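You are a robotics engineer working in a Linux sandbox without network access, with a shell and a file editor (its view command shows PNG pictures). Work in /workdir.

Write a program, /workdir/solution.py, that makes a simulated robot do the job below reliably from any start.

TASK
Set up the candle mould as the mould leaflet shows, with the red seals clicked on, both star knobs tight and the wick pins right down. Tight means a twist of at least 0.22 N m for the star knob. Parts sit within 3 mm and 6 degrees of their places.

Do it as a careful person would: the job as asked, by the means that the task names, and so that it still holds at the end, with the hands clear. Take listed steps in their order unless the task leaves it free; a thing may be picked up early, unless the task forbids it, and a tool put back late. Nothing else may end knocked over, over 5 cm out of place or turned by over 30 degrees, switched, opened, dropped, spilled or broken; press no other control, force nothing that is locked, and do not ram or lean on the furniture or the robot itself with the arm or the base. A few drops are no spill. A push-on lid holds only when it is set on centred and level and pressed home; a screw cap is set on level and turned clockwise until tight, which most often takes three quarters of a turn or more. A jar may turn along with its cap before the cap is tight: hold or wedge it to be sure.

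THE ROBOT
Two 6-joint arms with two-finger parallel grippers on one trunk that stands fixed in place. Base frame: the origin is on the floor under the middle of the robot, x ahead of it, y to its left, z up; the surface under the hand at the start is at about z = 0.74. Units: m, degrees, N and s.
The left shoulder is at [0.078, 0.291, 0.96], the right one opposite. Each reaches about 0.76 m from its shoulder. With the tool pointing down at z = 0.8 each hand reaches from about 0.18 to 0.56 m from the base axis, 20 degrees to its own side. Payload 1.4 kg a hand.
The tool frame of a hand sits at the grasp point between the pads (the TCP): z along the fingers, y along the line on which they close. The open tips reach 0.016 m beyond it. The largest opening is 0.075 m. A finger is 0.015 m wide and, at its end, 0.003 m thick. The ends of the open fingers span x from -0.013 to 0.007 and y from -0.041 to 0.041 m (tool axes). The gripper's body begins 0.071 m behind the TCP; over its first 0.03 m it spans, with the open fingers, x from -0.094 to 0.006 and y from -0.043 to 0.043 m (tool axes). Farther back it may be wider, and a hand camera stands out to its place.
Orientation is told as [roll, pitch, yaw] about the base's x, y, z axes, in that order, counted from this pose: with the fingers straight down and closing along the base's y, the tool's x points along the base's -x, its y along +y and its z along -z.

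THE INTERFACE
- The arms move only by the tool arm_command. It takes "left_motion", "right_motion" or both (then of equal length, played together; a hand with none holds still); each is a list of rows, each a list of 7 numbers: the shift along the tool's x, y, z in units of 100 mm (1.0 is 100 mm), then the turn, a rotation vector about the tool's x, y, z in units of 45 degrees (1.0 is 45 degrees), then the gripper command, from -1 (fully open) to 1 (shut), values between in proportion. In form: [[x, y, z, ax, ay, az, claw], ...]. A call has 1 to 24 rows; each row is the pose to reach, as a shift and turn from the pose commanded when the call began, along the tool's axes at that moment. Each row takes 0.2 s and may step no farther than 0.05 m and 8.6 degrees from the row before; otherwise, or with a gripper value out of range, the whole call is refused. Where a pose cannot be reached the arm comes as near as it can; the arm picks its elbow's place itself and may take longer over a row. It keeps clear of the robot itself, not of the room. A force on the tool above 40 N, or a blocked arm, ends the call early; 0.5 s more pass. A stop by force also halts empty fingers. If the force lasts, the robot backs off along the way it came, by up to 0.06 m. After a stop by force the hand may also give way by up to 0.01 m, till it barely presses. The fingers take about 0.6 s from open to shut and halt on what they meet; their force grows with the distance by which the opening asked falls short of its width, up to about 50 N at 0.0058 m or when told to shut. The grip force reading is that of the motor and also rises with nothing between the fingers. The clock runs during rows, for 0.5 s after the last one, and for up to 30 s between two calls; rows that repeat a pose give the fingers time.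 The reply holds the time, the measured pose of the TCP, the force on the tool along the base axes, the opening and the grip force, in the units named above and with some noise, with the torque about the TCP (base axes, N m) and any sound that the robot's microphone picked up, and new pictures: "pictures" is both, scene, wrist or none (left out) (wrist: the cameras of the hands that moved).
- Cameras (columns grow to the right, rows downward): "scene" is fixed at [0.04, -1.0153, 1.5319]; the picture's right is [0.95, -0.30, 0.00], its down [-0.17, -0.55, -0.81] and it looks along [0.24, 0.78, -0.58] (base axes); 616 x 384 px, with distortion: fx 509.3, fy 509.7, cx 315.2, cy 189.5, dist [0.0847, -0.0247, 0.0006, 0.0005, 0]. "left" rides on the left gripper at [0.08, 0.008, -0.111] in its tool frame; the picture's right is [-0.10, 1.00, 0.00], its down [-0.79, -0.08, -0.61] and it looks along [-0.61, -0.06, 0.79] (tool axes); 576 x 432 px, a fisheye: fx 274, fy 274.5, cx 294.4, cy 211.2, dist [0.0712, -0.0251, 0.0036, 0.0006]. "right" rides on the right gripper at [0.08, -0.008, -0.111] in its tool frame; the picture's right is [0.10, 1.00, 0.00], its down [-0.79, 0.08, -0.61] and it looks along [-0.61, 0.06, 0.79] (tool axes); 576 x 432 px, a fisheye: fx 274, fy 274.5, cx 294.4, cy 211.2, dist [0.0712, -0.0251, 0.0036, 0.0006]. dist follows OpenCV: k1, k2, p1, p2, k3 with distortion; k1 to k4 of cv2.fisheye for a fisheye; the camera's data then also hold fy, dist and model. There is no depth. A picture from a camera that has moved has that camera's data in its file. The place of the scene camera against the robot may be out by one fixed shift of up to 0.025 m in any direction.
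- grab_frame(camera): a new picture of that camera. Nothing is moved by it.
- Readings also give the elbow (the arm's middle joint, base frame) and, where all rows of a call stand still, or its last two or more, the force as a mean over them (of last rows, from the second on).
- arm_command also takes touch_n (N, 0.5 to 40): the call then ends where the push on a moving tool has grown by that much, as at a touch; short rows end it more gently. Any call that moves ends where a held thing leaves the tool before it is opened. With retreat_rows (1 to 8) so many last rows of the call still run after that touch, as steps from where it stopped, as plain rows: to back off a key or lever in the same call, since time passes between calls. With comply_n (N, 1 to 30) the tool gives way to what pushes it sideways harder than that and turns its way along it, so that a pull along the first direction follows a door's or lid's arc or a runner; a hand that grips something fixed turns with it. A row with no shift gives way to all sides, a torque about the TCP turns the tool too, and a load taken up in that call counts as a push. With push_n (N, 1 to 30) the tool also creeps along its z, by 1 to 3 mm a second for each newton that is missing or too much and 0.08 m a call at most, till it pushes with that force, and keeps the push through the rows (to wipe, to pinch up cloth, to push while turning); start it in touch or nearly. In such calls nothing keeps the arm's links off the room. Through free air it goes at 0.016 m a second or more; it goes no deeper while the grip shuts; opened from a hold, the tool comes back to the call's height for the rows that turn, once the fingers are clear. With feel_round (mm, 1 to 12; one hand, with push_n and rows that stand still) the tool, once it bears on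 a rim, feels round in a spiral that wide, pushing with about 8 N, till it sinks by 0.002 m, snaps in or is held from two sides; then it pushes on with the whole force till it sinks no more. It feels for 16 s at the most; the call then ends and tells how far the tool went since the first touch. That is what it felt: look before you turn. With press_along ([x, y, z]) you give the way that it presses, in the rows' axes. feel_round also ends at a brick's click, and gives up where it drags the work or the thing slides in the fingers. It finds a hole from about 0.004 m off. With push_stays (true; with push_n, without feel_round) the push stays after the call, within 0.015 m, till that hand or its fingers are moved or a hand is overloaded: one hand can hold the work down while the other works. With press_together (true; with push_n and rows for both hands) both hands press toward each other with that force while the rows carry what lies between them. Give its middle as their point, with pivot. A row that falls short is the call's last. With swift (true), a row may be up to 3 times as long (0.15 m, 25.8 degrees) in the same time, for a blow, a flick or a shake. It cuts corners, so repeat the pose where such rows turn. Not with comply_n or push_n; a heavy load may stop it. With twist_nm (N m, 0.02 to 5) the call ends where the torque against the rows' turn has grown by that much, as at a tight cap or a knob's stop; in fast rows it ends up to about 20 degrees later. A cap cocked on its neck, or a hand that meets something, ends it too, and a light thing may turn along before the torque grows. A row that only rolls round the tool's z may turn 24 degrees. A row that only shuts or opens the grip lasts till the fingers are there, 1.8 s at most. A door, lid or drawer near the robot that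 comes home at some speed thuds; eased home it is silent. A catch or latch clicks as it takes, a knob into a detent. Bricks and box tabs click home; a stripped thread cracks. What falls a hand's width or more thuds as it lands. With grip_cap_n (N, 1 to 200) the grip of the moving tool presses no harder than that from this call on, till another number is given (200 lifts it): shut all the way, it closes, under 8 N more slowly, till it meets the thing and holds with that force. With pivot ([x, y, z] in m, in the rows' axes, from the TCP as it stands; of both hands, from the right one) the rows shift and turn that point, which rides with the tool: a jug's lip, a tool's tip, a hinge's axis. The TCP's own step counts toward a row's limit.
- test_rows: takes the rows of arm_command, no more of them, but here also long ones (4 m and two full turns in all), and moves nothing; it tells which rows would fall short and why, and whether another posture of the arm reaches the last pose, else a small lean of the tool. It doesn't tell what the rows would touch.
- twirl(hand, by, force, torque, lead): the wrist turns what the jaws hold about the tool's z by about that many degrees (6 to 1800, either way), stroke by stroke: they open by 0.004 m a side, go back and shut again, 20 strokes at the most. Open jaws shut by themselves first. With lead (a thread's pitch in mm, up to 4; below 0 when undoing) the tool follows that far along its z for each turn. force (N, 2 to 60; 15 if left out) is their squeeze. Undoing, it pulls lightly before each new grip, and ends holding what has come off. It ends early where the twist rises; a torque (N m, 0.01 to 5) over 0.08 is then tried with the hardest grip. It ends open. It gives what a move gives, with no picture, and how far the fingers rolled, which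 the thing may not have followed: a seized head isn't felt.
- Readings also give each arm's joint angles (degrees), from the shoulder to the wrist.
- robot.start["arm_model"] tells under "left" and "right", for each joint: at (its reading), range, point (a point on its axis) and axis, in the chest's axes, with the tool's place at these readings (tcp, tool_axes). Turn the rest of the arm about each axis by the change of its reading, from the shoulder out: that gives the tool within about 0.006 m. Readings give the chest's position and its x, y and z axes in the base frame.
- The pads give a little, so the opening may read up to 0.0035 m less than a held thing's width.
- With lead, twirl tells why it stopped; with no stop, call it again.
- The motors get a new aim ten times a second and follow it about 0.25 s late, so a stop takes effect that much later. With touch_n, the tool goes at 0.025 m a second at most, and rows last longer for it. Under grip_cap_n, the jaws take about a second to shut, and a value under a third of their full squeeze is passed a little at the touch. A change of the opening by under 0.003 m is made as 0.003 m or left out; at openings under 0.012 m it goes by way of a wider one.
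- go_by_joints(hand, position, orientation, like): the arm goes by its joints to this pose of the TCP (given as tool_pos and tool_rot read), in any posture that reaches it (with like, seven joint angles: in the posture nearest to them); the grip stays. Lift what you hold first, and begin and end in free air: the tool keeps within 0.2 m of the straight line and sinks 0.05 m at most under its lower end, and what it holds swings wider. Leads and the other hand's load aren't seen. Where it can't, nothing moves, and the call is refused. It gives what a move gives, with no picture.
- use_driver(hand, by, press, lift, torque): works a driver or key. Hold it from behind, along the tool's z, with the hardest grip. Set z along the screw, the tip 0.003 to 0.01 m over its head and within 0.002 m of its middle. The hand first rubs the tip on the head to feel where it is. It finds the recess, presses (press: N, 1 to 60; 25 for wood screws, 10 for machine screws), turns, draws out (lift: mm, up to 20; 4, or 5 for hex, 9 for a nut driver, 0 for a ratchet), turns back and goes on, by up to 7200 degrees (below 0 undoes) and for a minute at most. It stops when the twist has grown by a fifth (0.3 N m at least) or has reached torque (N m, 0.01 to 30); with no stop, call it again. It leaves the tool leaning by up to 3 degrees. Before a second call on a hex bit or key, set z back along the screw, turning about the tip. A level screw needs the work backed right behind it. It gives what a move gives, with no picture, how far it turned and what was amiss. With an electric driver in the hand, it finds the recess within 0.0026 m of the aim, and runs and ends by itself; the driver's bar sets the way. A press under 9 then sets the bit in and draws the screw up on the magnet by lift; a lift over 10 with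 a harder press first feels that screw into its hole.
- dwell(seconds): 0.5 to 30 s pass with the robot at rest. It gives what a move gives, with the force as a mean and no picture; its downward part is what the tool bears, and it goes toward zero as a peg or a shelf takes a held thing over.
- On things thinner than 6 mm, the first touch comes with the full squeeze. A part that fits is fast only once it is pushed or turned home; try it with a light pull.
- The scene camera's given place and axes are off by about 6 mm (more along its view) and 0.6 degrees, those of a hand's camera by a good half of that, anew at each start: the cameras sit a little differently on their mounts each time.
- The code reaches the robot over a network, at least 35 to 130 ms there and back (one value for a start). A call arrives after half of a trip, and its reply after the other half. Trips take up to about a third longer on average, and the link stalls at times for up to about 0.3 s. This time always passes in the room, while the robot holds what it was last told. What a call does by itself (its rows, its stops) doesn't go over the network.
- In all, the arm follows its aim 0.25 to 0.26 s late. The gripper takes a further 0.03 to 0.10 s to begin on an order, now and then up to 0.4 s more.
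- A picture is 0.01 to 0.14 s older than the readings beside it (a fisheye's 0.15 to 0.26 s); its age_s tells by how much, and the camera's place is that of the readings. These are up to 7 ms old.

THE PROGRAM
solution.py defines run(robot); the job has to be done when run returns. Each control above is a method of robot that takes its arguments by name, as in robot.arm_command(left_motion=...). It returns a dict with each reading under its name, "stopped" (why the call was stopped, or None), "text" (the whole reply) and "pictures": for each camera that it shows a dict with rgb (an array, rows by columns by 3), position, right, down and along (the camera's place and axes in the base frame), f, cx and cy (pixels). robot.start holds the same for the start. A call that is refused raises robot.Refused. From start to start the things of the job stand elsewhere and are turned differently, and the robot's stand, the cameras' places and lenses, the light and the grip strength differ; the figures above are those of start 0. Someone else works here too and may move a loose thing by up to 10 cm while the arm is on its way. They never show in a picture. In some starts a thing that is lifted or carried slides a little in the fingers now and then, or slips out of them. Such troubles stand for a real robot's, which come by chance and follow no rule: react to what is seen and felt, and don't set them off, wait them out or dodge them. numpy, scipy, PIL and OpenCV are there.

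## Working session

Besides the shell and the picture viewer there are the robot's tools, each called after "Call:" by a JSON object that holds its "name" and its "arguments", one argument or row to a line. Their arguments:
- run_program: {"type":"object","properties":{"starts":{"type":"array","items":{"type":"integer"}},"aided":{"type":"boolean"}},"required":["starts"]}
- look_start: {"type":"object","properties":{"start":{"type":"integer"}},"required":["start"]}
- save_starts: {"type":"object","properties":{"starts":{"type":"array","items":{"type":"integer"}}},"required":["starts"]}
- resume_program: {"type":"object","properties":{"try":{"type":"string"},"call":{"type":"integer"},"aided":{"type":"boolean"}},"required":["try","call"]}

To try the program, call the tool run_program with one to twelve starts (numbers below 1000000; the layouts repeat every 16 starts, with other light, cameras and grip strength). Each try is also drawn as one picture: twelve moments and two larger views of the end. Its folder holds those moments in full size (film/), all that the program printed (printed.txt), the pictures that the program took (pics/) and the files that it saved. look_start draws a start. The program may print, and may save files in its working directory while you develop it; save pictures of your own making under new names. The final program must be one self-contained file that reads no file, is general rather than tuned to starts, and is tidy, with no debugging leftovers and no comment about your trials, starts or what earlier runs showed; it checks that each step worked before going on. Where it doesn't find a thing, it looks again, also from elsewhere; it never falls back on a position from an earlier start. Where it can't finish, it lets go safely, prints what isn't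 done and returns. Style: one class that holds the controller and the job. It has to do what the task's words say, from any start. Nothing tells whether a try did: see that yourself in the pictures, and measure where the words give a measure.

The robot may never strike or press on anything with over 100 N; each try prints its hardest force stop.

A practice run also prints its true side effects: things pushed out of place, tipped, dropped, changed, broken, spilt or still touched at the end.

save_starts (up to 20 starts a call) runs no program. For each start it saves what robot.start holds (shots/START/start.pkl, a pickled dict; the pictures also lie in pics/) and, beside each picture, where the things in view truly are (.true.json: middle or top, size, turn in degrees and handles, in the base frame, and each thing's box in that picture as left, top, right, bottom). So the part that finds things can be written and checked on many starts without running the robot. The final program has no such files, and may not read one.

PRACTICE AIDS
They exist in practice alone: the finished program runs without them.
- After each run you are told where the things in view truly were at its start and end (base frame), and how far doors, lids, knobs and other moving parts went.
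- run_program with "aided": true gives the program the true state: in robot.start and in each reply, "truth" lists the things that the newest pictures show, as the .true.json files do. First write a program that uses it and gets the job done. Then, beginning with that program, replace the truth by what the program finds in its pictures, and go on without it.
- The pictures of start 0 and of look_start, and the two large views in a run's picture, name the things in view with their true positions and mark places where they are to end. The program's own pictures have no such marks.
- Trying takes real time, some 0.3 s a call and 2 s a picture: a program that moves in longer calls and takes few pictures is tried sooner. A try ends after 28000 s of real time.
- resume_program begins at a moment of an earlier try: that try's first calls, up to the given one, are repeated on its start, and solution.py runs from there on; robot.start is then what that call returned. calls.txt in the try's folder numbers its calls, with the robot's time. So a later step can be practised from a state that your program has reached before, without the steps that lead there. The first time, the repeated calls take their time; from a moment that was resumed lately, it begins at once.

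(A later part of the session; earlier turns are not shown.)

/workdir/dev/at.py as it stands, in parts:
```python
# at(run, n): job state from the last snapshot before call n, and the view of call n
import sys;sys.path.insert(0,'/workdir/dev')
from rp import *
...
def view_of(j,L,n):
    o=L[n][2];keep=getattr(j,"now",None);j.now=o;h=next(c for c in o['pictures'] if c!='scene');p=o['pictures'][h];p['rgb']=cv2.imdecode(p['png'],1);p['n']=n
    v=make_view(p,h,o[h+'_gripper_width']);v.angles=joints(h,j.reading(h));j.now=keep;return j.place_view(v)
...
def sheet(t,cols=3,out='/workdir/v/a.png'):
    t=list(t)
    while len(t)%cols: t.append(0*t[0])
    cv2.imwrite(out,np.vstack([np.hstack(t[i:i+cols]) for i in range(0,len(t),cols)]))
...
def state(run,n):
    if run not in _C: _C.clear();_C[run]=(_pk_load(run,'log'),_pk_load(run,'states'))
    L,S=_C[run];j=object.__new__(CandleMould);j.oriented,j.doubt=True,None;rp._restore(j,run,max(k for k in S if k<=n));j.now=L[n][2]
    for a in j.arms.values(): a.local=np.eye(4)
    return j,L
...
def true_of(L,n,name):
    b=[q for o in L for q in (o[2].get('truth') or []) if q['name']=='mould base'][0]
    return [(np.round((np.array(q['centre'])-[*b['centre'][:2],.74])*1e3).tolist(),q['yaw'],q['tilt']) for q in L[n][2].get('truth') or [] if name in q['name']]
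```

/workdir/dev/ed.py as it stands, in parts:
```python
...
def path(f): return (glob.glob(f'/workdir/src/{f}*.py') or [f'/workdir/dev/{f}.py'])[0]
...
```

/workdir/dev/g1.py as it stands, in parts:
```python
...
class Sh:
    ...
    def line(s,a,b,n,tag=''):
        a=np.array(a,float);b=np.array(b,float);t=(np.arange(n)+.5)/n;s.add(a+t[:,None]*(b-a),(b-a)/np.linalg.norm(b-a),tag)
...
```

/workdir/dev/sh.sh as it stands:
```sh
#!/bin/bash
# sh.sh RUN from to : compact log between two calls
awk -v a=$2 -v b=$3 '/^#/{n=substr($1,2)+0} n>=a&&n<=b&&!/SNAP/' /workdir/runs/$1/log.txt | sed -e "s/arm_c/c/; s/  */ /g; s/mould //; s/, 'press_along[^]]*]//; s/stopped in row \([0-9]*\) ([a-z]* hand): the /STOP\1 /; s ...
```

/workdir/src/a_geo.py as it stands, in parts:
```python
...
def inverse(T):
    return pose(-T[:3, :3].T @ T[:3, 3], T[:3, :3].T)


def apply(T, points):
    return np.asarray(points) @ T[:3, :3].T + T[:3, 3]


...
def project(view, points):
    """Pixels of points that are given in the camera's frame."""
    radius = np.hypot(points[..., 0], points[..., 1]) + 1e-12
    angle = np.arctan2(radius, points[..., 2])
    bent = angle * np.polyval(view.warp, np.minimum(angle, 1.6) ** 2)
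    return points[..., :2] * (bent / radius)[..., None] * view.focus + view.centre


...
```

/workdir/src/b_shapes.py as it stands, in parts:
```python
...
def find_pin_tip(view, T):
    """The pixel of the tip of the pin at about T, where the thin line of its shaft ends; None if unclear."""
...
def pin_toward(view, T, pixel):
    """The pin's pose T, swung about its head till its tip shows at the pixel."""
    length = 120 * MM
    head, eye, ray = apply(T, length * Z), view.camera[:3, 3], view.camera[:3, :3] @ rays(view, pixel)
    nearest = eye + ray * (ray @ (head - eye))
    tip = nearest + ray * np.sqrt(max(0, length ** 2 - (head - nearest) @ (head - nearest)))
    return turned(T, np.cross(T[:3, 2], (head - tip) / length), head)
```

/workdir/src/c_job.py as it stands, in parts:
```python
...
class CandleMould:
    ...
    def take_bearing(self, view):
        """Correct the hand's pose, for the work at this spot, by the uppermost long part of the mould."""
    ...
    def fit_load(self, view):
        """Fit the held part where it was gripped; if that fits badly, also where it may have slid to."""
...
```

```bash
cd /workdir; grep -n "^>> take\|^>> bring\|^>> check\|^!!" runs/028_start52/log.txt | tail -20; grep -n "wick pin" runs/028_start52/log.txt | grep fit | sed -n 1,3p; awk '/^>> take/{c++} c>=9' runs/028_start52/log.txt | grep -v SNAP | sed -e 's/  */ /g' | cut -c1-190 | head -70
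```

```text
633:>> check right star knob
644:>> take
670:>> bring right
705:>> check right star knob
789:>> check right star knob
870:>> check right star knob
881:>> take
904:>> bring right
941:>> check right wick bar
950:>> take
972:>> bring right
1936:!! bring the wick pin does not go into its place
1937:!! fit_part the wick pin does not go into its place
1938:!! install the wick pin does not go into its place
2015:>> take
2037:>> bring right
2137:>> check right wick pin
2146:>> take
2208:>> bring right
2305:>> check right wick pin
101:   fit wick pin v[13, 11, 9, 7, 15, 5] s0.92/333 b0.3 [125.5 -265.3 6.0][-0.3 -0.6 2.9] d [-1.7 0.2 1.5] [-0.0 -0.1 -0.0]
102:   fit wick pin v[13, 9, 11, 7, 15, 5] s0.94/341 b0.2 [125.0 -218.6 6.1][0.1 -0.1 3.5] d [0.2 -0.1 1.8] [0.3 0.5 0.6]
954:   fit wick pin v[372] s1.00/102 b0.3 [125.6 -217.8 5.7][0.4 -0.0 -11.5] d [0.8 1.0 -0.3] [0.4 -0.1 -0.0]
>> take
#370 842s r arm_c22 [117.0 -218.4 171.0] [-11 -25 -0] F [2 -1 -0] [-0.04 0.00 -0.01] w35.9 0N 
#371 842s r arm_c2 [119.1 -218.6 173.2] [-11 -25 -0] F [-3 1 -1] [0.01 0.00 0.02] w32.0 0N 
#372 843s r arm_c1P [119.1 -218.6 173.2] [-11 -25 -0] F [-2 0 0] [-0.01 0.01 -0.01] w32.0 0N 
 fit wick pin v[372] s1.00/102 b0.3 [125.6 -217.8 5.7][0.4 -0.0 -11.5] d [0.8 1.0 -0.3] [0.4 -0.1 -0.0]
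#373 844s r arm_c1 [117.2 -217.6 162.0] [-11 -25 0] F [3 -0 0] [0.00 0.04 -0.01] w32.0 0N 
#374 845s r arm_c1P [117.1 -217.6 161.9] [-11 -25 0] F [2 0 1] [-0.02 -0.02 0.03] w32.0 0N 
 fit wick pin v[374] s1.00/101 b0.2 [126.4 -218.0 5.8][0.4 -0.0 -11.5] d [1.0 0.6 -0.2] [0.4 -0.1 -0.0]
#375 846s r arm_c1 [121.1 -217.1 164.8] [-11 -25 0] F [-4 1 -1] [0.01 -0.03 0.04] w32.0 0N 
#376 848s r arm_c5 {'touch_n': 12} [120.1 -216.4 144.0] [-11 -25 0] F [-2 1 0] [0.01 -0.01 0.02] w32.0 0N 
#377 849s r arm_c3 [118.9 -217.1 137.8] [-12 -25 0] F [0 -1 1] [0.00 -0.01 0.03] w32.0 0N 
#378 850s r arm_c2 {'grip_cap_n': 60} [119.0 -216.8 135.6] [-12 -25 0] F [2 -1 2] [-0.03 0.01 -0.03] w12.5 57N 
#379 853s r arm_c10 [120.6 -217.1 189.8] [-12 -25 0] load[128.7 -219.5 60.2][-0.0 -0.4 -11.5] F [-2 1 -1] [0.02 -0.01 -0.02] w12.5 57N 
 true wick pin [127 -219 125] -87.0 1 foot 61
#380 854s r arm_c1P [120.6 -217.1 189.9] [-12 -25 0] load[128.7 -219.5 60.3][-0.0 -0.4 -11.5] F [-2 0 -1] [0.03 -0.01 -0.02] w12.5 57N 
 true wick pin [127 -218 125] -87.0 1 foot 61
>> fit_load
 fit wick pin v[380] s0.98/83 b0.0 [130.8 -219.3 60.5][-0.3 -1.3 -11.4] d [2.1 0.3 0.2] [-0.3 -0.9 0.1]
 fit wick pin v[380] s0.98/83 b0.1 [130.8 -219.3 60.5][-0.3 -1.3 -11.4] d [2.1 0.3 0.2] [-0.3 -0.9 0.1]
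>> fit_part right
>> bring right
#381 858s r arm_c16 [-7.8 29.7 275.4] [-0 -25 0] load[-1.3 29.9 146.0][-0.0 0.5 0.2] F [2 0 1] [0.01 0.04 0.03] w12.5 57N 
 true wick pin [-2 30 212] -75.0 1 foot 147
>> line_up right
#382 858s r arm_c1P [-7.8 29.6 275.3] [-0 -25 0] load[-1.3 29.8 145.9][-0.0 0.5 0.2] F [2 1 -0] [-0.03 0.01 0.01] w12.5 57N 
 true wick pin [-2 30 211] -75.0 1 foot 147
 fit wick bar v[382] s0.84/243 b0.1 [1.0 -1.0 119.5][-0.0 -0.0 0.1] d [1.0 -1.0 -0.2] [-0.0 -0.0 0.1]
 fit wick bar v[382] s0.84/243 b0.1 [1.0 -1.0 119.5][0.0 -0.0 0.1] d [1.0 -1.0 -0.2] [0.0 -0.0 0.1]
>> fit_load
 fit wick pin v[382] s0.98/83 b0.1 [0.4 31.2 146.2][0.2 -0.8 0.1] d [1.1 0.7 0.3] [-0.1 -0.6 0.0]
 fit wick pin v[382] s0.98/83 b0.1 [0.4 31.2 146.2][0.2 -0.8 0.1] d [1.0 0.7 0.3] [-0.1 -0.5 0.1]
#383 859s r arm_c1 [-8.0 30.0 276.0] [-0 -25 0] load[-1.3 30.2 146.7][0.0 0.4 -0.0] F [-3 0 -1] [-0.02 0.02 -0.01] w12.5 58N 
 true wick pin [-2 30 212] -75.0 1 foot 147
#384 860s r arm_c1P [-8.0 30.0 276.1] [-0 -25 0] load[-1.3 30.2 146.8][0.0 0.4 -0.0] F [-1 -1 -0] [0.01 0.03 -0.01] w12.5 57N 
 true wick pin [-2 30 212] -75.0 1 foot 147
 fit wick bar v[384] s0.85/255 b0.2 [1.3 -1.6 119.8][-0.1 -0.0 0.0] d [1.3 -1.6 0.1] [-0.1 -0.0 0.0]
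 fit wick bar v[384] s0.85/255 b0.2 [1.3 -1.6 119.8][-0.1 -0.1 0.0] d [1.3 -1.6 0.1] [-0.1 -0.1 0.0]
>> fit_load
 fit wick pin v[384] s0.95/82 b0.2 [0.8 31.2 146.5][0.3 -0.7 0.0] d [0.7 0.8 0.2] [-0.0 -0.4 0.0]
 fit wick pin v[384] s0.95/82 b0.2 [0.8 31.2 146.5][0.3 -0.7 0.0] d [0.8 0.8 0.2] [-0.0 -0.4 0.0]
#385 861s r arm_c1 [-7.7 30.1 275.7] [-0 -26 0] load[-0.8 30.5 146.4][0.1 0.3 -0.1] F [1 0 1] [-0.01 0.06 0.01] w12.5 57N 
 true wick pin [-1 30 212] -76.0 1 foot 147
#386 862s r arm_c1P [-7.7 30.1 275.7] [-0 -26 0] load[-0.8 30.5 146.4][0.1 0.3 -0.1] F [1 1 2] [-0.01 0.00 0.01] w12.5 57N 
 true wick pin [-1 30 212] -76.0 1 foot 147
 fit wick bar v[386] s0.87/256 b0.2 [1.1 -1.7 119.9][-0.1 -0.1 -0.0] d [1.1 -1.7 0.2] [-0.1 -0.1 -0.0]
 fit wick bar v[386] s0.87/256 b0.2 [1.2 -1.7 119.9][-0.1 -0.1 -0.0] d [1.2 -1.7 0.2] [-0.1 -0.1 -0.0]
>> fit_load
 fit wick pin v[386] s0.94/82 b0.1 [1.3 31.0 146.3][0.2 -0.6 -0.0] d [0.4 0.8 0.3] [-0.1 -0.2 0.0]
 fit wick pin v[386] s0.94/82 b0.1 [1.2 31.0 146.3][0.2 -0.6 -0.0] d [0.3 0.8 0.3] [-0.1 -0.2 0.0]
 lined [-0.5 30.6 146.3][0.1 0.2 -0.0]
#387 864s r arm_c4 [-7.0 30.2 263.7] [-0 -26 0] load[1.2 29.9 134.5][-0.2 -0.3 -0.2] F [2 1 1] [-0.02 0.03 0.01] w12.5 57N 
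 true wick pin [1 28 200] -76.0 0 foot 135
>> line_up right
#388 864s r arm_c1P [-7.0 30.2 263.7] [-0 -26 0] load[1.2 29.9 134.5][-0.2 -0.3 -0.2] F [2 0 0] [0.01 0.02 -0.02] w12.5 57N 
 true wick pin [1 28 200] -76.0 0 foot 135
 fit wick bar v[388] s0.84/236 b0.2 [0.5 0.2 119.7][-0.1 -0.0 0.3] d [0.5 0.2 -0.0] [-0.1 -0.0 0.3]
 fit wick bar v[388] s0.84/237 b0.2 [0.5 0.2 119.7][-0.0 -0.0 0.3] d [0.5 0.2 -0.0] [-0.0 -0.0 0.3]
>> fit_load
 fit wick pin v[388] s0.95/82 b-0.0 [4.3 28.4 134.8][0.1 -1.4 -0.5] d [1.0 0.9 0.3] [0.0 -0.5 0.0]
 fit wick pin v[388] s0.95/82 b-0.1 [4.3 28.4 134.9][0.1 -1.4 -0.5] d [1.0 0.9 0.4] [0.0 -0.5 0.0]
#389 865s r arm_c1 [-7.2 29.5 264.2] [-1 -26 0] load[0.7 29.8 135.1][0.1 -0.1 -0.3] F [0 0 -0] [0.00 -0.02 -0.01] w12.5 57N 
 true wick pin [0 29 200] -76.0 0 foot 135
#390 866s r arm_c1P [-7.1 29.5 264.3] [-1 -26 0] load[0.8 29.8 135.2][0.1 -0.1 -0.3] F [1 -0 -0] [-0.02 0.00 -0.02] w12.5 57N 
 true wick pin [0 29 200] -76.0 0 foot 135
 fit wick bar v[390] s0.84/244 b0.2 [0.3 0.9 119.8][-0.1 -0.0 0.3] d [0.3 0.9 0.1] [-0.1 -0.0 0.3]
 fit wick bar v[390] s0.84/244 b0.2 [0.3 0.9 119.8][0.0 -0.0 0.4] d [0.3 0.9 0.1] [0.0 -0.0 0.4]
>> fit_load
 fit wick pin v[390] s0.97/82 b0.1 [3.1 29.6 134.9][0.3 -1.1 -0.4] d [0.6 1.0 0.2] [0.1 -0.3 -0.0]
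 fit wick pin v[390] s0.98/82 b0.1 [3.2 29.6 134.9][0.3 -1.1 -0.4] d [0.7 1.0 0.2] [0.1 -0.3 -0.0]
#391 867s r arm_c1 [-7.0 29.6 265.3] [-0 -26 0] load[1.3 29.9 136.1][0.1 -0.3 -0.1] F [0 -0 -1] [0.01 -0.04 -0.01] w12.5 57N 
```

```bash
cd /workdir; dev/sh.sh 028_start52 391 450 200 | grep -v "fit wick bar\|fit_load" | awk '!/fit wick pin/ || (c++%2==0)' | cut -c1-175 | head -150
```

```text
#391 867s r c1 [-7.0 29.6 265.3] [-0 -26 0] load[1.3 29.9 136.1][0.1 -0.3 -0.1] F [0 -0 -1] [0.01 -0.04 -0.01] w12.5 57N 
 true wick pin [0 30 202] -76.0 0 foot 137
#392 868s r c1P [-7.0 29.6 265.4] [-0 -26 0] load[1.3 29.9 136.2][0.1 -0.3 -0.1] F [-0 -1 -1] [-0.02 0.01 -0.01] w12.5 57N 
 true wick pin [0 30 202] -76.0 0 foot 137
 fit wick pin v[392] s0.97/82 b0.1 [2.5 30.3 136.2][0.3 -0.9 -0.1] d [-0.2 1.0 0.2] [0.1 0.1 -0.0]
#393 869s r c1 [-7.1 30.0 265.4] [-0 -26 0] load[1.2 30.3 136.1][0.1 -0.3 -0.0] F [0 1 -0] [0.00 -0.02 0.00] w12.5 57N 
 true wick pin [0 31 202] -76.0 0 foot 137
#394 870s r c1P [-7.1 30.1 265.4] [-0 -26 0] load[1.2 30.4 136.1][0.1 -0.3 -0.0] F [0 -0 0] [0.00 0.01 -0.02] w12.5 57N 
 true wick pin [0 31 202] -76.0 0 foot 137
 fit wick pin v[394] s0.94/82 b0.1 [2.9 31.3 136.2][0.3 -1.1 -0.0] d [0.3 1.0 0.2] [0.1 -0.2 -0.0]
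#395 871s r c1 [-8.0 29.9 263.8] [-0 -26 0] load[-0.4 29.8 134.5][-0.1 -0.0 -0.1] F [-1 -1 -0] [0.01 -0.01 0.03] w12.5 57N 
 true wick pin [-1 30 200] -76.0 0 foot 135
#396 872s r c1P [-7.9 29.9 264.2] [-0 -26 0] load[-0.1 30.0 134.9][-0.0 -0.1 -0.1] F [-1 -1 -0] [-0.01 -0.03 0.00] w12.5 56N 
 true wick pin [-1 30 200] -76.0 0 foot 136
 fit wick pin v[396] s0.94/82 b0.2 [1.9 30.8 135.0][0.4 -1.1 0.0] d [0.9 1.1 0.2] [0.1 -0.4 -0.0]
 lined [-0.4 30.1 135.0][0.0 -0.1 0.0]
#397 873s r c24 {'touch_n': 5} [-8.9 29.7 260.6] [-0 -26 0] load[-1.1 29.9 131.3][0.0 -0.1 0.0] F [-1 0 -1] [0.05 -0.01 0.00] w12.5 57N STOP4 force on the tool changed by
 true wick pin [-2 30 197] -76.0 0 foot 132
#398 874s r c24 {'touch_n': 5} [-8.8 29.6 260.8] [-0 -26 0] load[-0.5 29.8 131.5][0.0 -0.3 0.1] F [-2 -0 -2] [0.01 0.00 -0.04] w12.5 57N STOP3 force on the tool changed by
 true wick pin [-2 30 197] -76.0 0 foot 132
#399 876s r c3 [-6.7 29.9 274.2] [-0 -26 0] load[0.6 30.1 144.9][0.0 0.1 0.0] F [0 -0 0] [-0.01 -0.02 0.01] w12.5 57N 
 true wick pin [-1 31 210] -75.0 1 foot 145
>> line_up right
#400 876s r c1P [-6.7 29.9 274.2] [-0 -26 0] load[0.9 30.1 144.9][0.0 0.0 0.0] F [-2 -1 -1] [-0.02 -0.04 0.00] w12.5 57N 
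 true wick pin [-1 31 210] -75.0 1 foot 145
 fit wick pin v[400] s0.97/82 b0.2 [2.4 32.1 144.9][0.4 -0.9 0.0] d [0.5 1.2 0.2] [0.2 -0.2 -0.1]
 lined [0.6 31.3 144.8][-0.0 0.0 0.0]
#401 878s r c4 [-8.5 30.0 264.5] [-0 -25 0] load[-2.2 29.7 135.0][-0.2 0.6 -0.1] F [2 2 0] [0.00 0.03 -0.04] w12.5 57N 
 true wick pin [-3 30 200] -76.0 1 foot 135
>> line_up right
#402 879s r c1P [-8.5 30.0 264.5] [-0 -25 0] load[-2.2 29.7 135.0][-0.2 0.6 -0.1] F [0 1 0] [-0.02 0.01 -0.02] w12.5 57N 
 true wick pin [-3 30 200] -76.0 1 foot 135
 fit wick pin v[402] s0.94/82 b0.2 [-0.8 31.2 134.8][0.2 -0.2 0.0] d [0.4 1.3 0.2] [0.2 -0.2 -0.1]
#403 880s r c1 [-7.9 30.4 264.0] [-0 -25 0] load[-1.2 30.2 134.6][-0.1 0.4 -0.0] F [0 0 -1] [-0.01 0.05 0.04] w12.5 56N 
 true wick pin [-2 30 200] -76.0 1 foot 135
#404 881s r c1P [-7.9 30.3 264.0] [-0 -25 0] load[-1.2 30.1 134.6][-0.1 0.4 -0.1] F [-0 0 -0] [0.00 0.01 -0.06] w12.5 57N 
 true wick pin [-2 30 200] -76.0 1 foot 135
 fit wick pin v[404] s0.96/82 b0.2 [0.3 31.1 134.8][0.3 -0.3 -0.0] d [0.1 1.3 0.2] [0.2 -0.0 -0.1]
#405 882s r c1 [-7.4 30.5 265.2] [-0 -26 0] load[-0.0 30.6 135.9][-0.0 0.2 0.0] F [2 1 1] [-0.01 0.01 0.01] w12.5 57N 
 true wick pin [-1 31 201] -76.0 1 foot 136
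#406 882s r c1P [-7.5 30.5 265.1] [-0 -26 0] load[-0.1 30.6 135.8][-0.0 0.2 0.0] F [2 1 0] [-0.03 0.03 0.05] w12.5 57N 
 true wick pin [-1 31 201] -76.0 1 foot 136
 fit wick pin v[406] s0.96/82 b0.1 [1.0 31.3 135.7][0.4 -0.5 -0.0] d [-0.2 1.3 0.3] [0.2 0.1 -0.1]
 lined [-0.1 30.4 135.7][0.0 0.1 -0.0]
#407 884s r c24 {'touch_n': 5} [-7.8 30.2 260.7] [-0 -26 1] load[0.7 30.8 131.6][0.2 -0.4 -0.0] F [-2 -1 -1] [-0.01 0.03 0.02] w12.5 57N STOP4 force on the tool changed by
 true wick pin [-1 30 197] -76.0 1 foot 132
#408 885s r c24 {'touch_n': 5} [-7.5 29.7 260.7] [-0 -26 1] load[1.2 30.3 131.6][0.2 -0.5 -0.0] F [-2 0 -2] [-0.01 0.00 -0.04] w12.5 57N STOP3 force on the tool changed by
 true wick pin [-2 30 197] -76.0 2 foot 132
#409 886s r c3 [-6.5 30.4 274.1] [-0 -26 0] load[0.9 30.6 144.8][0.0 0.1 0.1] F [-2 -1 -1] [0.01 -0.03 0.04] w12.5 57N 
 true wick pin [-1 30 211] -76.0 2 foot 146
>> line_up right
#410 887s r c1P [-6.4 30.4 274.3] [-0 -26 0] load[1.0 30.6 145.0][0.0 0.1 0.1] F [-2 -0 -1] [-0.01 -0.07 0.00] w12.5 56N 
 true wick pin [-1 30 211] -76.0 2 foot 146
 fit wick pin v[410] s0.98/82 b0.2 [1.7 31.5 145.7][0.5 -0.1 0.0] d [-0.9 1.4 0.3] [0.3 0.4 -0.1]
 lined [1.2 30.5 145.7][0.0 0.1 0.0]
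#411 889s r c4 [-8.5 29.9 263.0] [0 -25 0] load[-2.6 29.6 133.8][-0.2 0.7 0.1] F [1 1 2] [-0.03 0.00 0.01] w12.5 57N 
 true wick pin [-4 29 199] -76.0 3 foot 134
>> line_up right
#412 890s r c1P [-8.6 29.9 263.0] [0 -25 0] load[-2.7 29.6 133.8][-0.2 0.7 0.1] F [1 -0 1] [0.02 0.00 0.02] w12.5 57N 
 true wick pin [-4 29 199] -76.0 3 foot 134
 fit wick pin v[412] s0.93/82 b0.2 [-0.4 30.2 133.0][0.5 -0.2 -0.0] d [0.8 1.6 0.1] [0.4 -0.3 -0.1]
#413 891s r c1 [-8.1 30.3 264.5] [-0 -26 0] load[-0.6 30.3 135.1][-0.0 0.2 0.0] F [1 0 -0] [-0.02 0.04 0.01] w12.5 57N 
 true wick pin [-3 30 201] -76.0 2 foot 135
#414 892s r c1P [-8.0 30.3 264.5] [-0 -26 0] load[-0.5 30.3 135.1][-0.0 0.2 0.0] F [1 0 -1] [0.00 0.02 0.00] w12.5 57N 
 true wick pin [-3 30 201] -76.0 2 foot 135
 fit wick pin v[414] s0.90/82 b0.2 [1.8 30.7 135.0][0.5 -0.8 0.0] d [0.7 1.6 0.2] [0.3 -0.3 -0.1]
 lined [-0.3 29.5 135.0][-0.1 0.2 0.0]
#415 893s r c24 {'touch_n': 5} [-8.0 28.9 260.1] [-0 -26 1] load[0.5 29.4 130.8][0.1 -0.3 0.0] F [0 -0 -1] [-0.03 0.04 0.02] w12.5 57N STOP4 force on the tool changed by
 true wick pin [-3 30 197] -76.0 2 foot 132
#416 894s r c24 {'touch_n': 5} [-7.3 28.9 260.2] [-0 -26 0] load[1.8 28.9 131.0][-0.1 -0.6 -0.1] F [-2 -1 -2] [0.01 -0.04 0.01] w12.5 57N STOP3 force on the tool changed by
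 true wick pin [-4 29 197] -76.0 4 foot 132
#417 896s r c3 [-7.3 29.2 274.7] [-0 -26 0] load[0.2 29.5 145.4][0.0 0.1 0.1] F [-2 -1 -1] [0.02 -0.03 -0.04] w12.5 57N 
 true wick pin [-5 30 212] -76.0 4 foot 147
>> line_up right
#418 896s r c1P [-7.3 29.4 274.9] [-0 -26 0] load[0.2 29.7 145.6][0.0 0.1 0.1] F [-2 0 -1] [-0.05 0.00 0.01] w12.5 57N 
 true wick pin [-5 30 212] -76.0 5 foot 147
 fit wick pin v[418] s0.92/82 b0.2 [0.6 31.0 146.4][0.7 -0.1 -0.0] d [-1.2 1.8 0.4] [0.5 0.5 -0.1]
 lined [0.3 29.6 146.3][0.0 0.0 -0.0]
#419 898s r c4 [-8.4 30.3 265.3] [0 -25 0] load[-2.1 30.0 136.1][-0.2 0.5 0.1] F [0 1 1] [-0.04 0.04 -0.01] w12.5 57N 
 true wick pin [-6 30 201] -76.0 5 foot 136
>> line_up right
#420 899s r c1P [-8.4 30.3 265.2] [0 -25 0] load[-2.1 30.0 136.0][-0.2 0.5 0.1] F [2 1 1] [0.00 0.02 -0.02] w12.5 57N 
 true wick pin [-7 30 201] -76.0 5 foot 136
 fit wick pin v[420] s0.95/82 b0.2 [-1.8 30.9 135.6][0.5 0.4 0.1] d [-1.1 1.8 0.4] [0.5 0.5 -0.1]
#421 900s r c1 [-8.0 30.3 263.6] [0 -26 0] load[-1.0 30.3 134.4][-0.0 0.3 0.1] F [2 1 1] [0.02 0.02 0.00] w12.5 57N 
 true wick pin [-5 31 200] -76.0 5 foot 135
#422 901s r c1P [-8.0 30.3 263.6] [0 -26 0] load[-1.0 30.3 134.4][-0.0 0.3 0.1] F [1 0 1] [-0.02 0.04 0.00] w12.5 57N 
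 true wick pin [-5 31 200] -76.0 5 foot 135
 fit wick pin v[422] s0.94/82 b0.1 [-0.1 31.6 134.4][0.6 -0.1 0.1] d [-0.7 1.8 0.4] [0.5 0.4 -0.1]
#423 902s r c1 [-7.3 30.1 264.4] [-0 -26 0] load[-0.1 30.1 135.3][-0.1 0.2 0.0] F [-0 -0 0] [-0.03 -0.01 0.03] w12.5 56N 
 true wick pin [-5 31 201] -76.0 5 foot 136
#424 902s r c1P [-7.2 30.1 264.5] [-0 -26 0] load[0.0 30.1 135.4][-0.1 0.2 0.0] F [-1 -1 -1] [0.01 0.02 0.02] w12.5 57N 
 true wick pin [-5 31 201] -76.0 5 foot 136
 fit wick pin v[424] s0.97/82 b0.2 [0.7 32.1 135.3][0.6 -0.2 0.1] d [-0.7 1.9 0.4] [0.5 0.3 -0.1]
 lined [-0.1 30.7 135.3][-0.1 0.2 0.1]
#425 908s r c24 {'touch_n': 5} [-11.1 29.6 194.2] [0 -25 0] load[-5.4 29.6 65.0][-0.1 0.9 0.2] F [-1 -0 3] [-0.01 0.06 -0.01] w12.5 57N 
 true wick pin [-10 31 131] -76.0 5 foot 66
#426 911s r c16 {'touch_n': 5} [-13.8 29.2 159.3] [0 -24 1] load[-9.3 29.7 30.1][0.1 1.4 0.2] F [-2 -0 2] [-0.02 -0.12 0.00] w12.5 57N STOP14 force on the tool changed by
 true wick pin [-14 31 96] -76.0 7 foot 31
#427 913s r c5 {'touch_n': 5} [-13.9 29.4 159.2] [0 -24 1] load[-9.4 29.9 29.9][0.1 1.4 0.3] F [-1 -1 1] [-0.01 -0.15 0.01] w12.5 57N STOP3 force on the tool changed by
 true wick pin [-14 31 96] -76.0 7 foot 31
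#428 918s r c24 [-8.2 29.8 275.9] [-0 -27 1] load[1.1 30.3 146.8][0.1 -0.7 0.0] F [-2 -1 -0] [0.01 0.01 0.00] w12.5 57N 
 true wick pin [-6 31 213] -76.0 5 foot 148
>> line_up right
#429 919s r c1P [-8.1 29.8 276.0] [-0 -27 1] load[1.2 30.3 146.9][0.1 -0.7 0.0] F [-2 -1 -1] [0.02 0.00 0.05] w12.5 57N 
 true wick pin [-6 31 213] -76.0 5 foot 148
 fit wick pin v[429] s1.00/82 b0.1 [0.9 33.2 147.4][1.0 -0.8 0.1] d [-1.6 2.2 0.5] [0.7 0.7 -0.2]
#430 920s r c1 [-9.0 29.0 272.9] [-0 -31 0] load[-1.3 28.5 144.6][-0.3 0.3 -0.2] F [3 1 1] [0.01 0.00 -0.02] w12.5 57N 
 true wick pin [-1 29 210] -77.0 1 foot 145
#431 921s r c1P [-9.1 29.0 273.1] [-0 -31 0] load[-1.4 28.5 144.8][-0.3 0.3 -0.2] F [1 1 0] [0.01 0.04 -0.01] w12.5 57N 
 true wick pin [-1 29 210] -77.0 1 foot 145
 fit wick pin v[431] s0.97/82 b0.1 [9.5 30.5 145.3][1.0 -4.9 -0.3] d [-1.8 2.2 0.4] [0.7 0.8 -0.1]
#432 922s r c1 [-8.1 29.4 275.0] [-0 -30 1] load[0.9 30.0 146.6][0.2 -0.4 0.0] F [-3 -1 -2] [0.01 0.01 -0.01] w12.5 57N 
 true wick pin [-1 31 212] -76.0 1 foot 147
#433 922s r c1P [-8.0 29.4 275.1] [-0 -30 1] load[1.0 30.0 146.7][0.2 -0.4 0.0] F [-2 -0 -1] [0.01 0.00 -0.02] w12.5 57N 
 true wick pin [-1 31 212] -76.0 1 foot 147
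 fit wick pin v[433] s0.97/82 b0.1 [8.7 33.1 147.1][1.3 -4.1 0.1] d [-2.3 2.2 0.4] [0.6 1.0 -0.1]
 lined [-0.0 30.6 146.8][0.1 0.1 0.1]
#434 924s r c4 [-9.4 30.4 263.2] [-0 -30 1] load[-2.2 30.4 134.8][-0.1 0.4 0.1] F [1 0 1] [0.02 0.03 0.04] w12.5 57N 
 true wick pin [-3 30 200] -77.0 2 foot 135
>> line_up right
#435 925s r c1P [-9.5 30.3 263.2] [-0 -30 1] load[-2.3 30.3 134.8][-0.1 0.4 0.1] F [2 0 -0] [-0.02 -0.01 -0.01] w12.5 57N 
 true wick pin [-3 30 200] -77.0 2 foot 135
 fit wick pin v[435] s0.97/82 b0.1 [6.1 32.2 135.0][1.1 -3.8 0.1] d [-2.2 2.1 0.4] [0.6 0.9 -0.1]
#436 926s r c1 [-9.1 29.4 263.5] [-0 -30 1] load[-1.8 29.5 135.1][-0.1 0.3 0.0] F [-1 -1 -1] [-0.01 0.03 0.02] w12.5 57N 
 true wick pin [-3 31 200] -77.0 1 foot 135
#437 927s r c1P [-9.1 29.4 263.5] [-0 -30 1] load[-1.8 29.5 135.1][-0.1 0.3 0.0] F [-1 -1 -1] [-0.01 0.03 -0.01] w12.5 57N 
 true wick pin [-2 31 200] -77.0 1 foot 136
 fit wick pin v[437] s0.99/82 b0.1 [6.9 32.6 135.6][1.1 -3.9 0.0] d [-2.2 2.1 0.4] [0.6 0.9 -0.1]
#438 928s r c1 [-8.4 29.7 264.2] [-0 -30 1] load[-0.1 29.9 135.8][-0.0 -0.1 -0.0] F [1 1 1] [-0.04 0.01 -0.01] w12.5 57N 
 true wick pin [-1 31 200] -77.0 1 foot 135
#439 928s r c1P [-8.4 29.6 264.2] [-0 -30 1] load[-0.1 29.8 135.9][-0.0 -0.1 -0.0] F [1 1 -0] [0.04 0.05 -0.01] w12.5 57N 
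 true wick pin [-1 31 200] -77.0 1 foot 135
 fit wick pin v[439] s0.97/82 b0.1 [7.8 32.5 135.8][1.1 -4.1 0.0] d [-2.7 2.1 0.4] [0.5 1.1 -0.1]
 lined [-0.5 30.1 135.4][-0.1 -0.1 0.0]
#440 930s r c24 {'touch_n': 5} [-7.3 29.9 259.3] [-0 -31 1] load[2.1 30.2 131.1][0.0 -0.6 -0.1] F [-1 -0 -1] [-0.03 -0.02 -0.03] w12.5 57N STOP4 force on the tool changed by
 true wick pin [-1 31 197] -77.0 2 foot 132
#441 931s r c24 {'touch_n': 5} [-7.0 29.4 259.5] [-0 -31 1] load[2.6 29.7 131.3][0.0 -0.7 -0.1] F [-2 -0 -1] [-0.01 -0.02 -0.02] w12.5 57N STOP3 force on the tool changed by
 true wick pin [-1 30 197] -77.0 2 foot 132
#442 932s r c3 [-7.7 30.5 273.2] [-0 -30 1] load[0.3 30.5 144.8][-0.1 0.0 0.1] F [1 0 1] [0.01 0.01 -0.03] w12.5 57N 
 true wick pin [-2 30 210] -77.0 3 foot 145
>> line_up right
#443 933s r c1P [-7.7 30.5 273.2] [-0 -30 1] load[0.3 30.5 144.8][-0.1 0.0 0.1] F [0 0 0] [-0.06 -0.03 0.03] w12.5 57N 
 true wick pin [-3 30 210] -77.0 3 foot 145
 fit wick pin v[443] s0.92/82 b0.2 [8.8 31.9 145.4][1.1 -3.9 -0.1] d [-2.8 2.3 0.4] [0.7 1.2 -0.1]
 lined [0.6 29.3 145.1][-0.1 0.1 -0.1]
#444 935s r c4 [-9.6 29.1 263.4] [-0 -30 1] load[-2.7 28.8 134.9][-0.2 0.6 -0.1] F [2 1 0] [-0.01 0.02 0.00] w12.5 57N 
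 true wick pin [-5 29 200] -77.0 4 foot 135
>> line_up right
#445 936s r c1P [-9.7 29.1 263.4] [-0 -30 1] load[-2.8 28.8 134.9][-0.2 0.6 -0.1] F [1 -0 1] [-0.08 0.03 0.00] w12.5 57N 
```

```bash
cd /workdir; cat > dev/t1.py <<'E'
import sys;sys.path.insert(0,'/workdir/dev')
from at import *
run=sys.argv[1];t=[]
for n in eval(sys.argv[2]):
    j,L=state(run,n);h=next(c for c in L[n][2]['pictures'] if c!='scene');v=view_of(j,L,n);a=j.arms[h]
    j.take_bearing(v);v.held=[];old=a.tip
    f=j.fit_load(v);T=f.pose if old is None else pin_toward(v,f.pose,old)
    tip=find_pin_tip(v,T);raw=project(v,apply(inverse(v.camera)@f.pose,np.zeros(3)))
    c=np.int32(raw)-(25,25);k=8
    im=cv2.resize(v.rgb[c[1]:c[1]+60,c[0]:c[0]+50,::-1],None,fx=k,fy=k,interpolation=cv2.INTER_CUBIC)
    for p,col in ((old,(255,0,255)),(tip,(0,255,0)),(raw,(255,255,0))):
        if p is not None:
            q=np.int32((p-c+.5)*k);cv2.line(im,(q[0]-60,q[1]),(q[0]-35,q[1]),col,1) if col!=(0,255,0) else cv2.line(im,(q[0]+35,q[1]),(q[0]+60,q[1]),col,1)
    cv2.putText(im,str(n),(4,20),0,.7,(0,255,255),2);t.append(im);print(n,old,tip,raw,true_of(L,n,'pin')[:2])
sheet(t,4)
E
python3 dev/t1.py 028_start52 "[382,396,400,410,418,429,443,500]"
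```

```text
382 [300.67  69.93] [300.67  69.91] [300.7   72.64] [([-2.0, 30.0, 211.0], -75.0, 1), ([125.0, -265.0, 71.0], -87.0, 1)]
396 [300.66  70.17] [300.73  68.03] [301.21  72.45] [([-1.0, 30.0, 200.0], -76.0, 0), ([125.0, -265.0, 71.0], -87.0, 1)]
400 [300.66  70.17] None [301.41  72.04] [([-1.0, 31.0, 210.0], -75.0, 1), ([125.0, -265.0, 71.0], -87.0, 1)]
410 [300.66  70.17] None [301.81  70.78] [([-1.0, 30.0, 211.0], -76.0, 2), ([125.0, -265.0, 71.0], -87.0, 1)]
418 [300.66  70.17] None [302.31  70.64] [([-5.0, 30.0, 212.0], -76.0, 5), ([125.0, -265.0, 71.0], -87.0, 1)]
429 [300.66  70.17] [301.04  59.1 ] [302.83  70.4 ] [([-6.0, 31.0, 213.0], -76.0, 5), ([125.0, -265.0, 71.0], -87.0, 1)]
443 [300.98  60.82] None [303.1   69.22] [([-3.0, 30.0, 210.0], -77.0, 3), ([125.0, -265.0, 71.0], -87.0, 1)]
500 [300.98  60.82] None [303.44  68.56] [([-5.0, 31.0, 212.0], -78.0, 5), ([125.0, -265.0, 71.0], -87.0, 1)]
```

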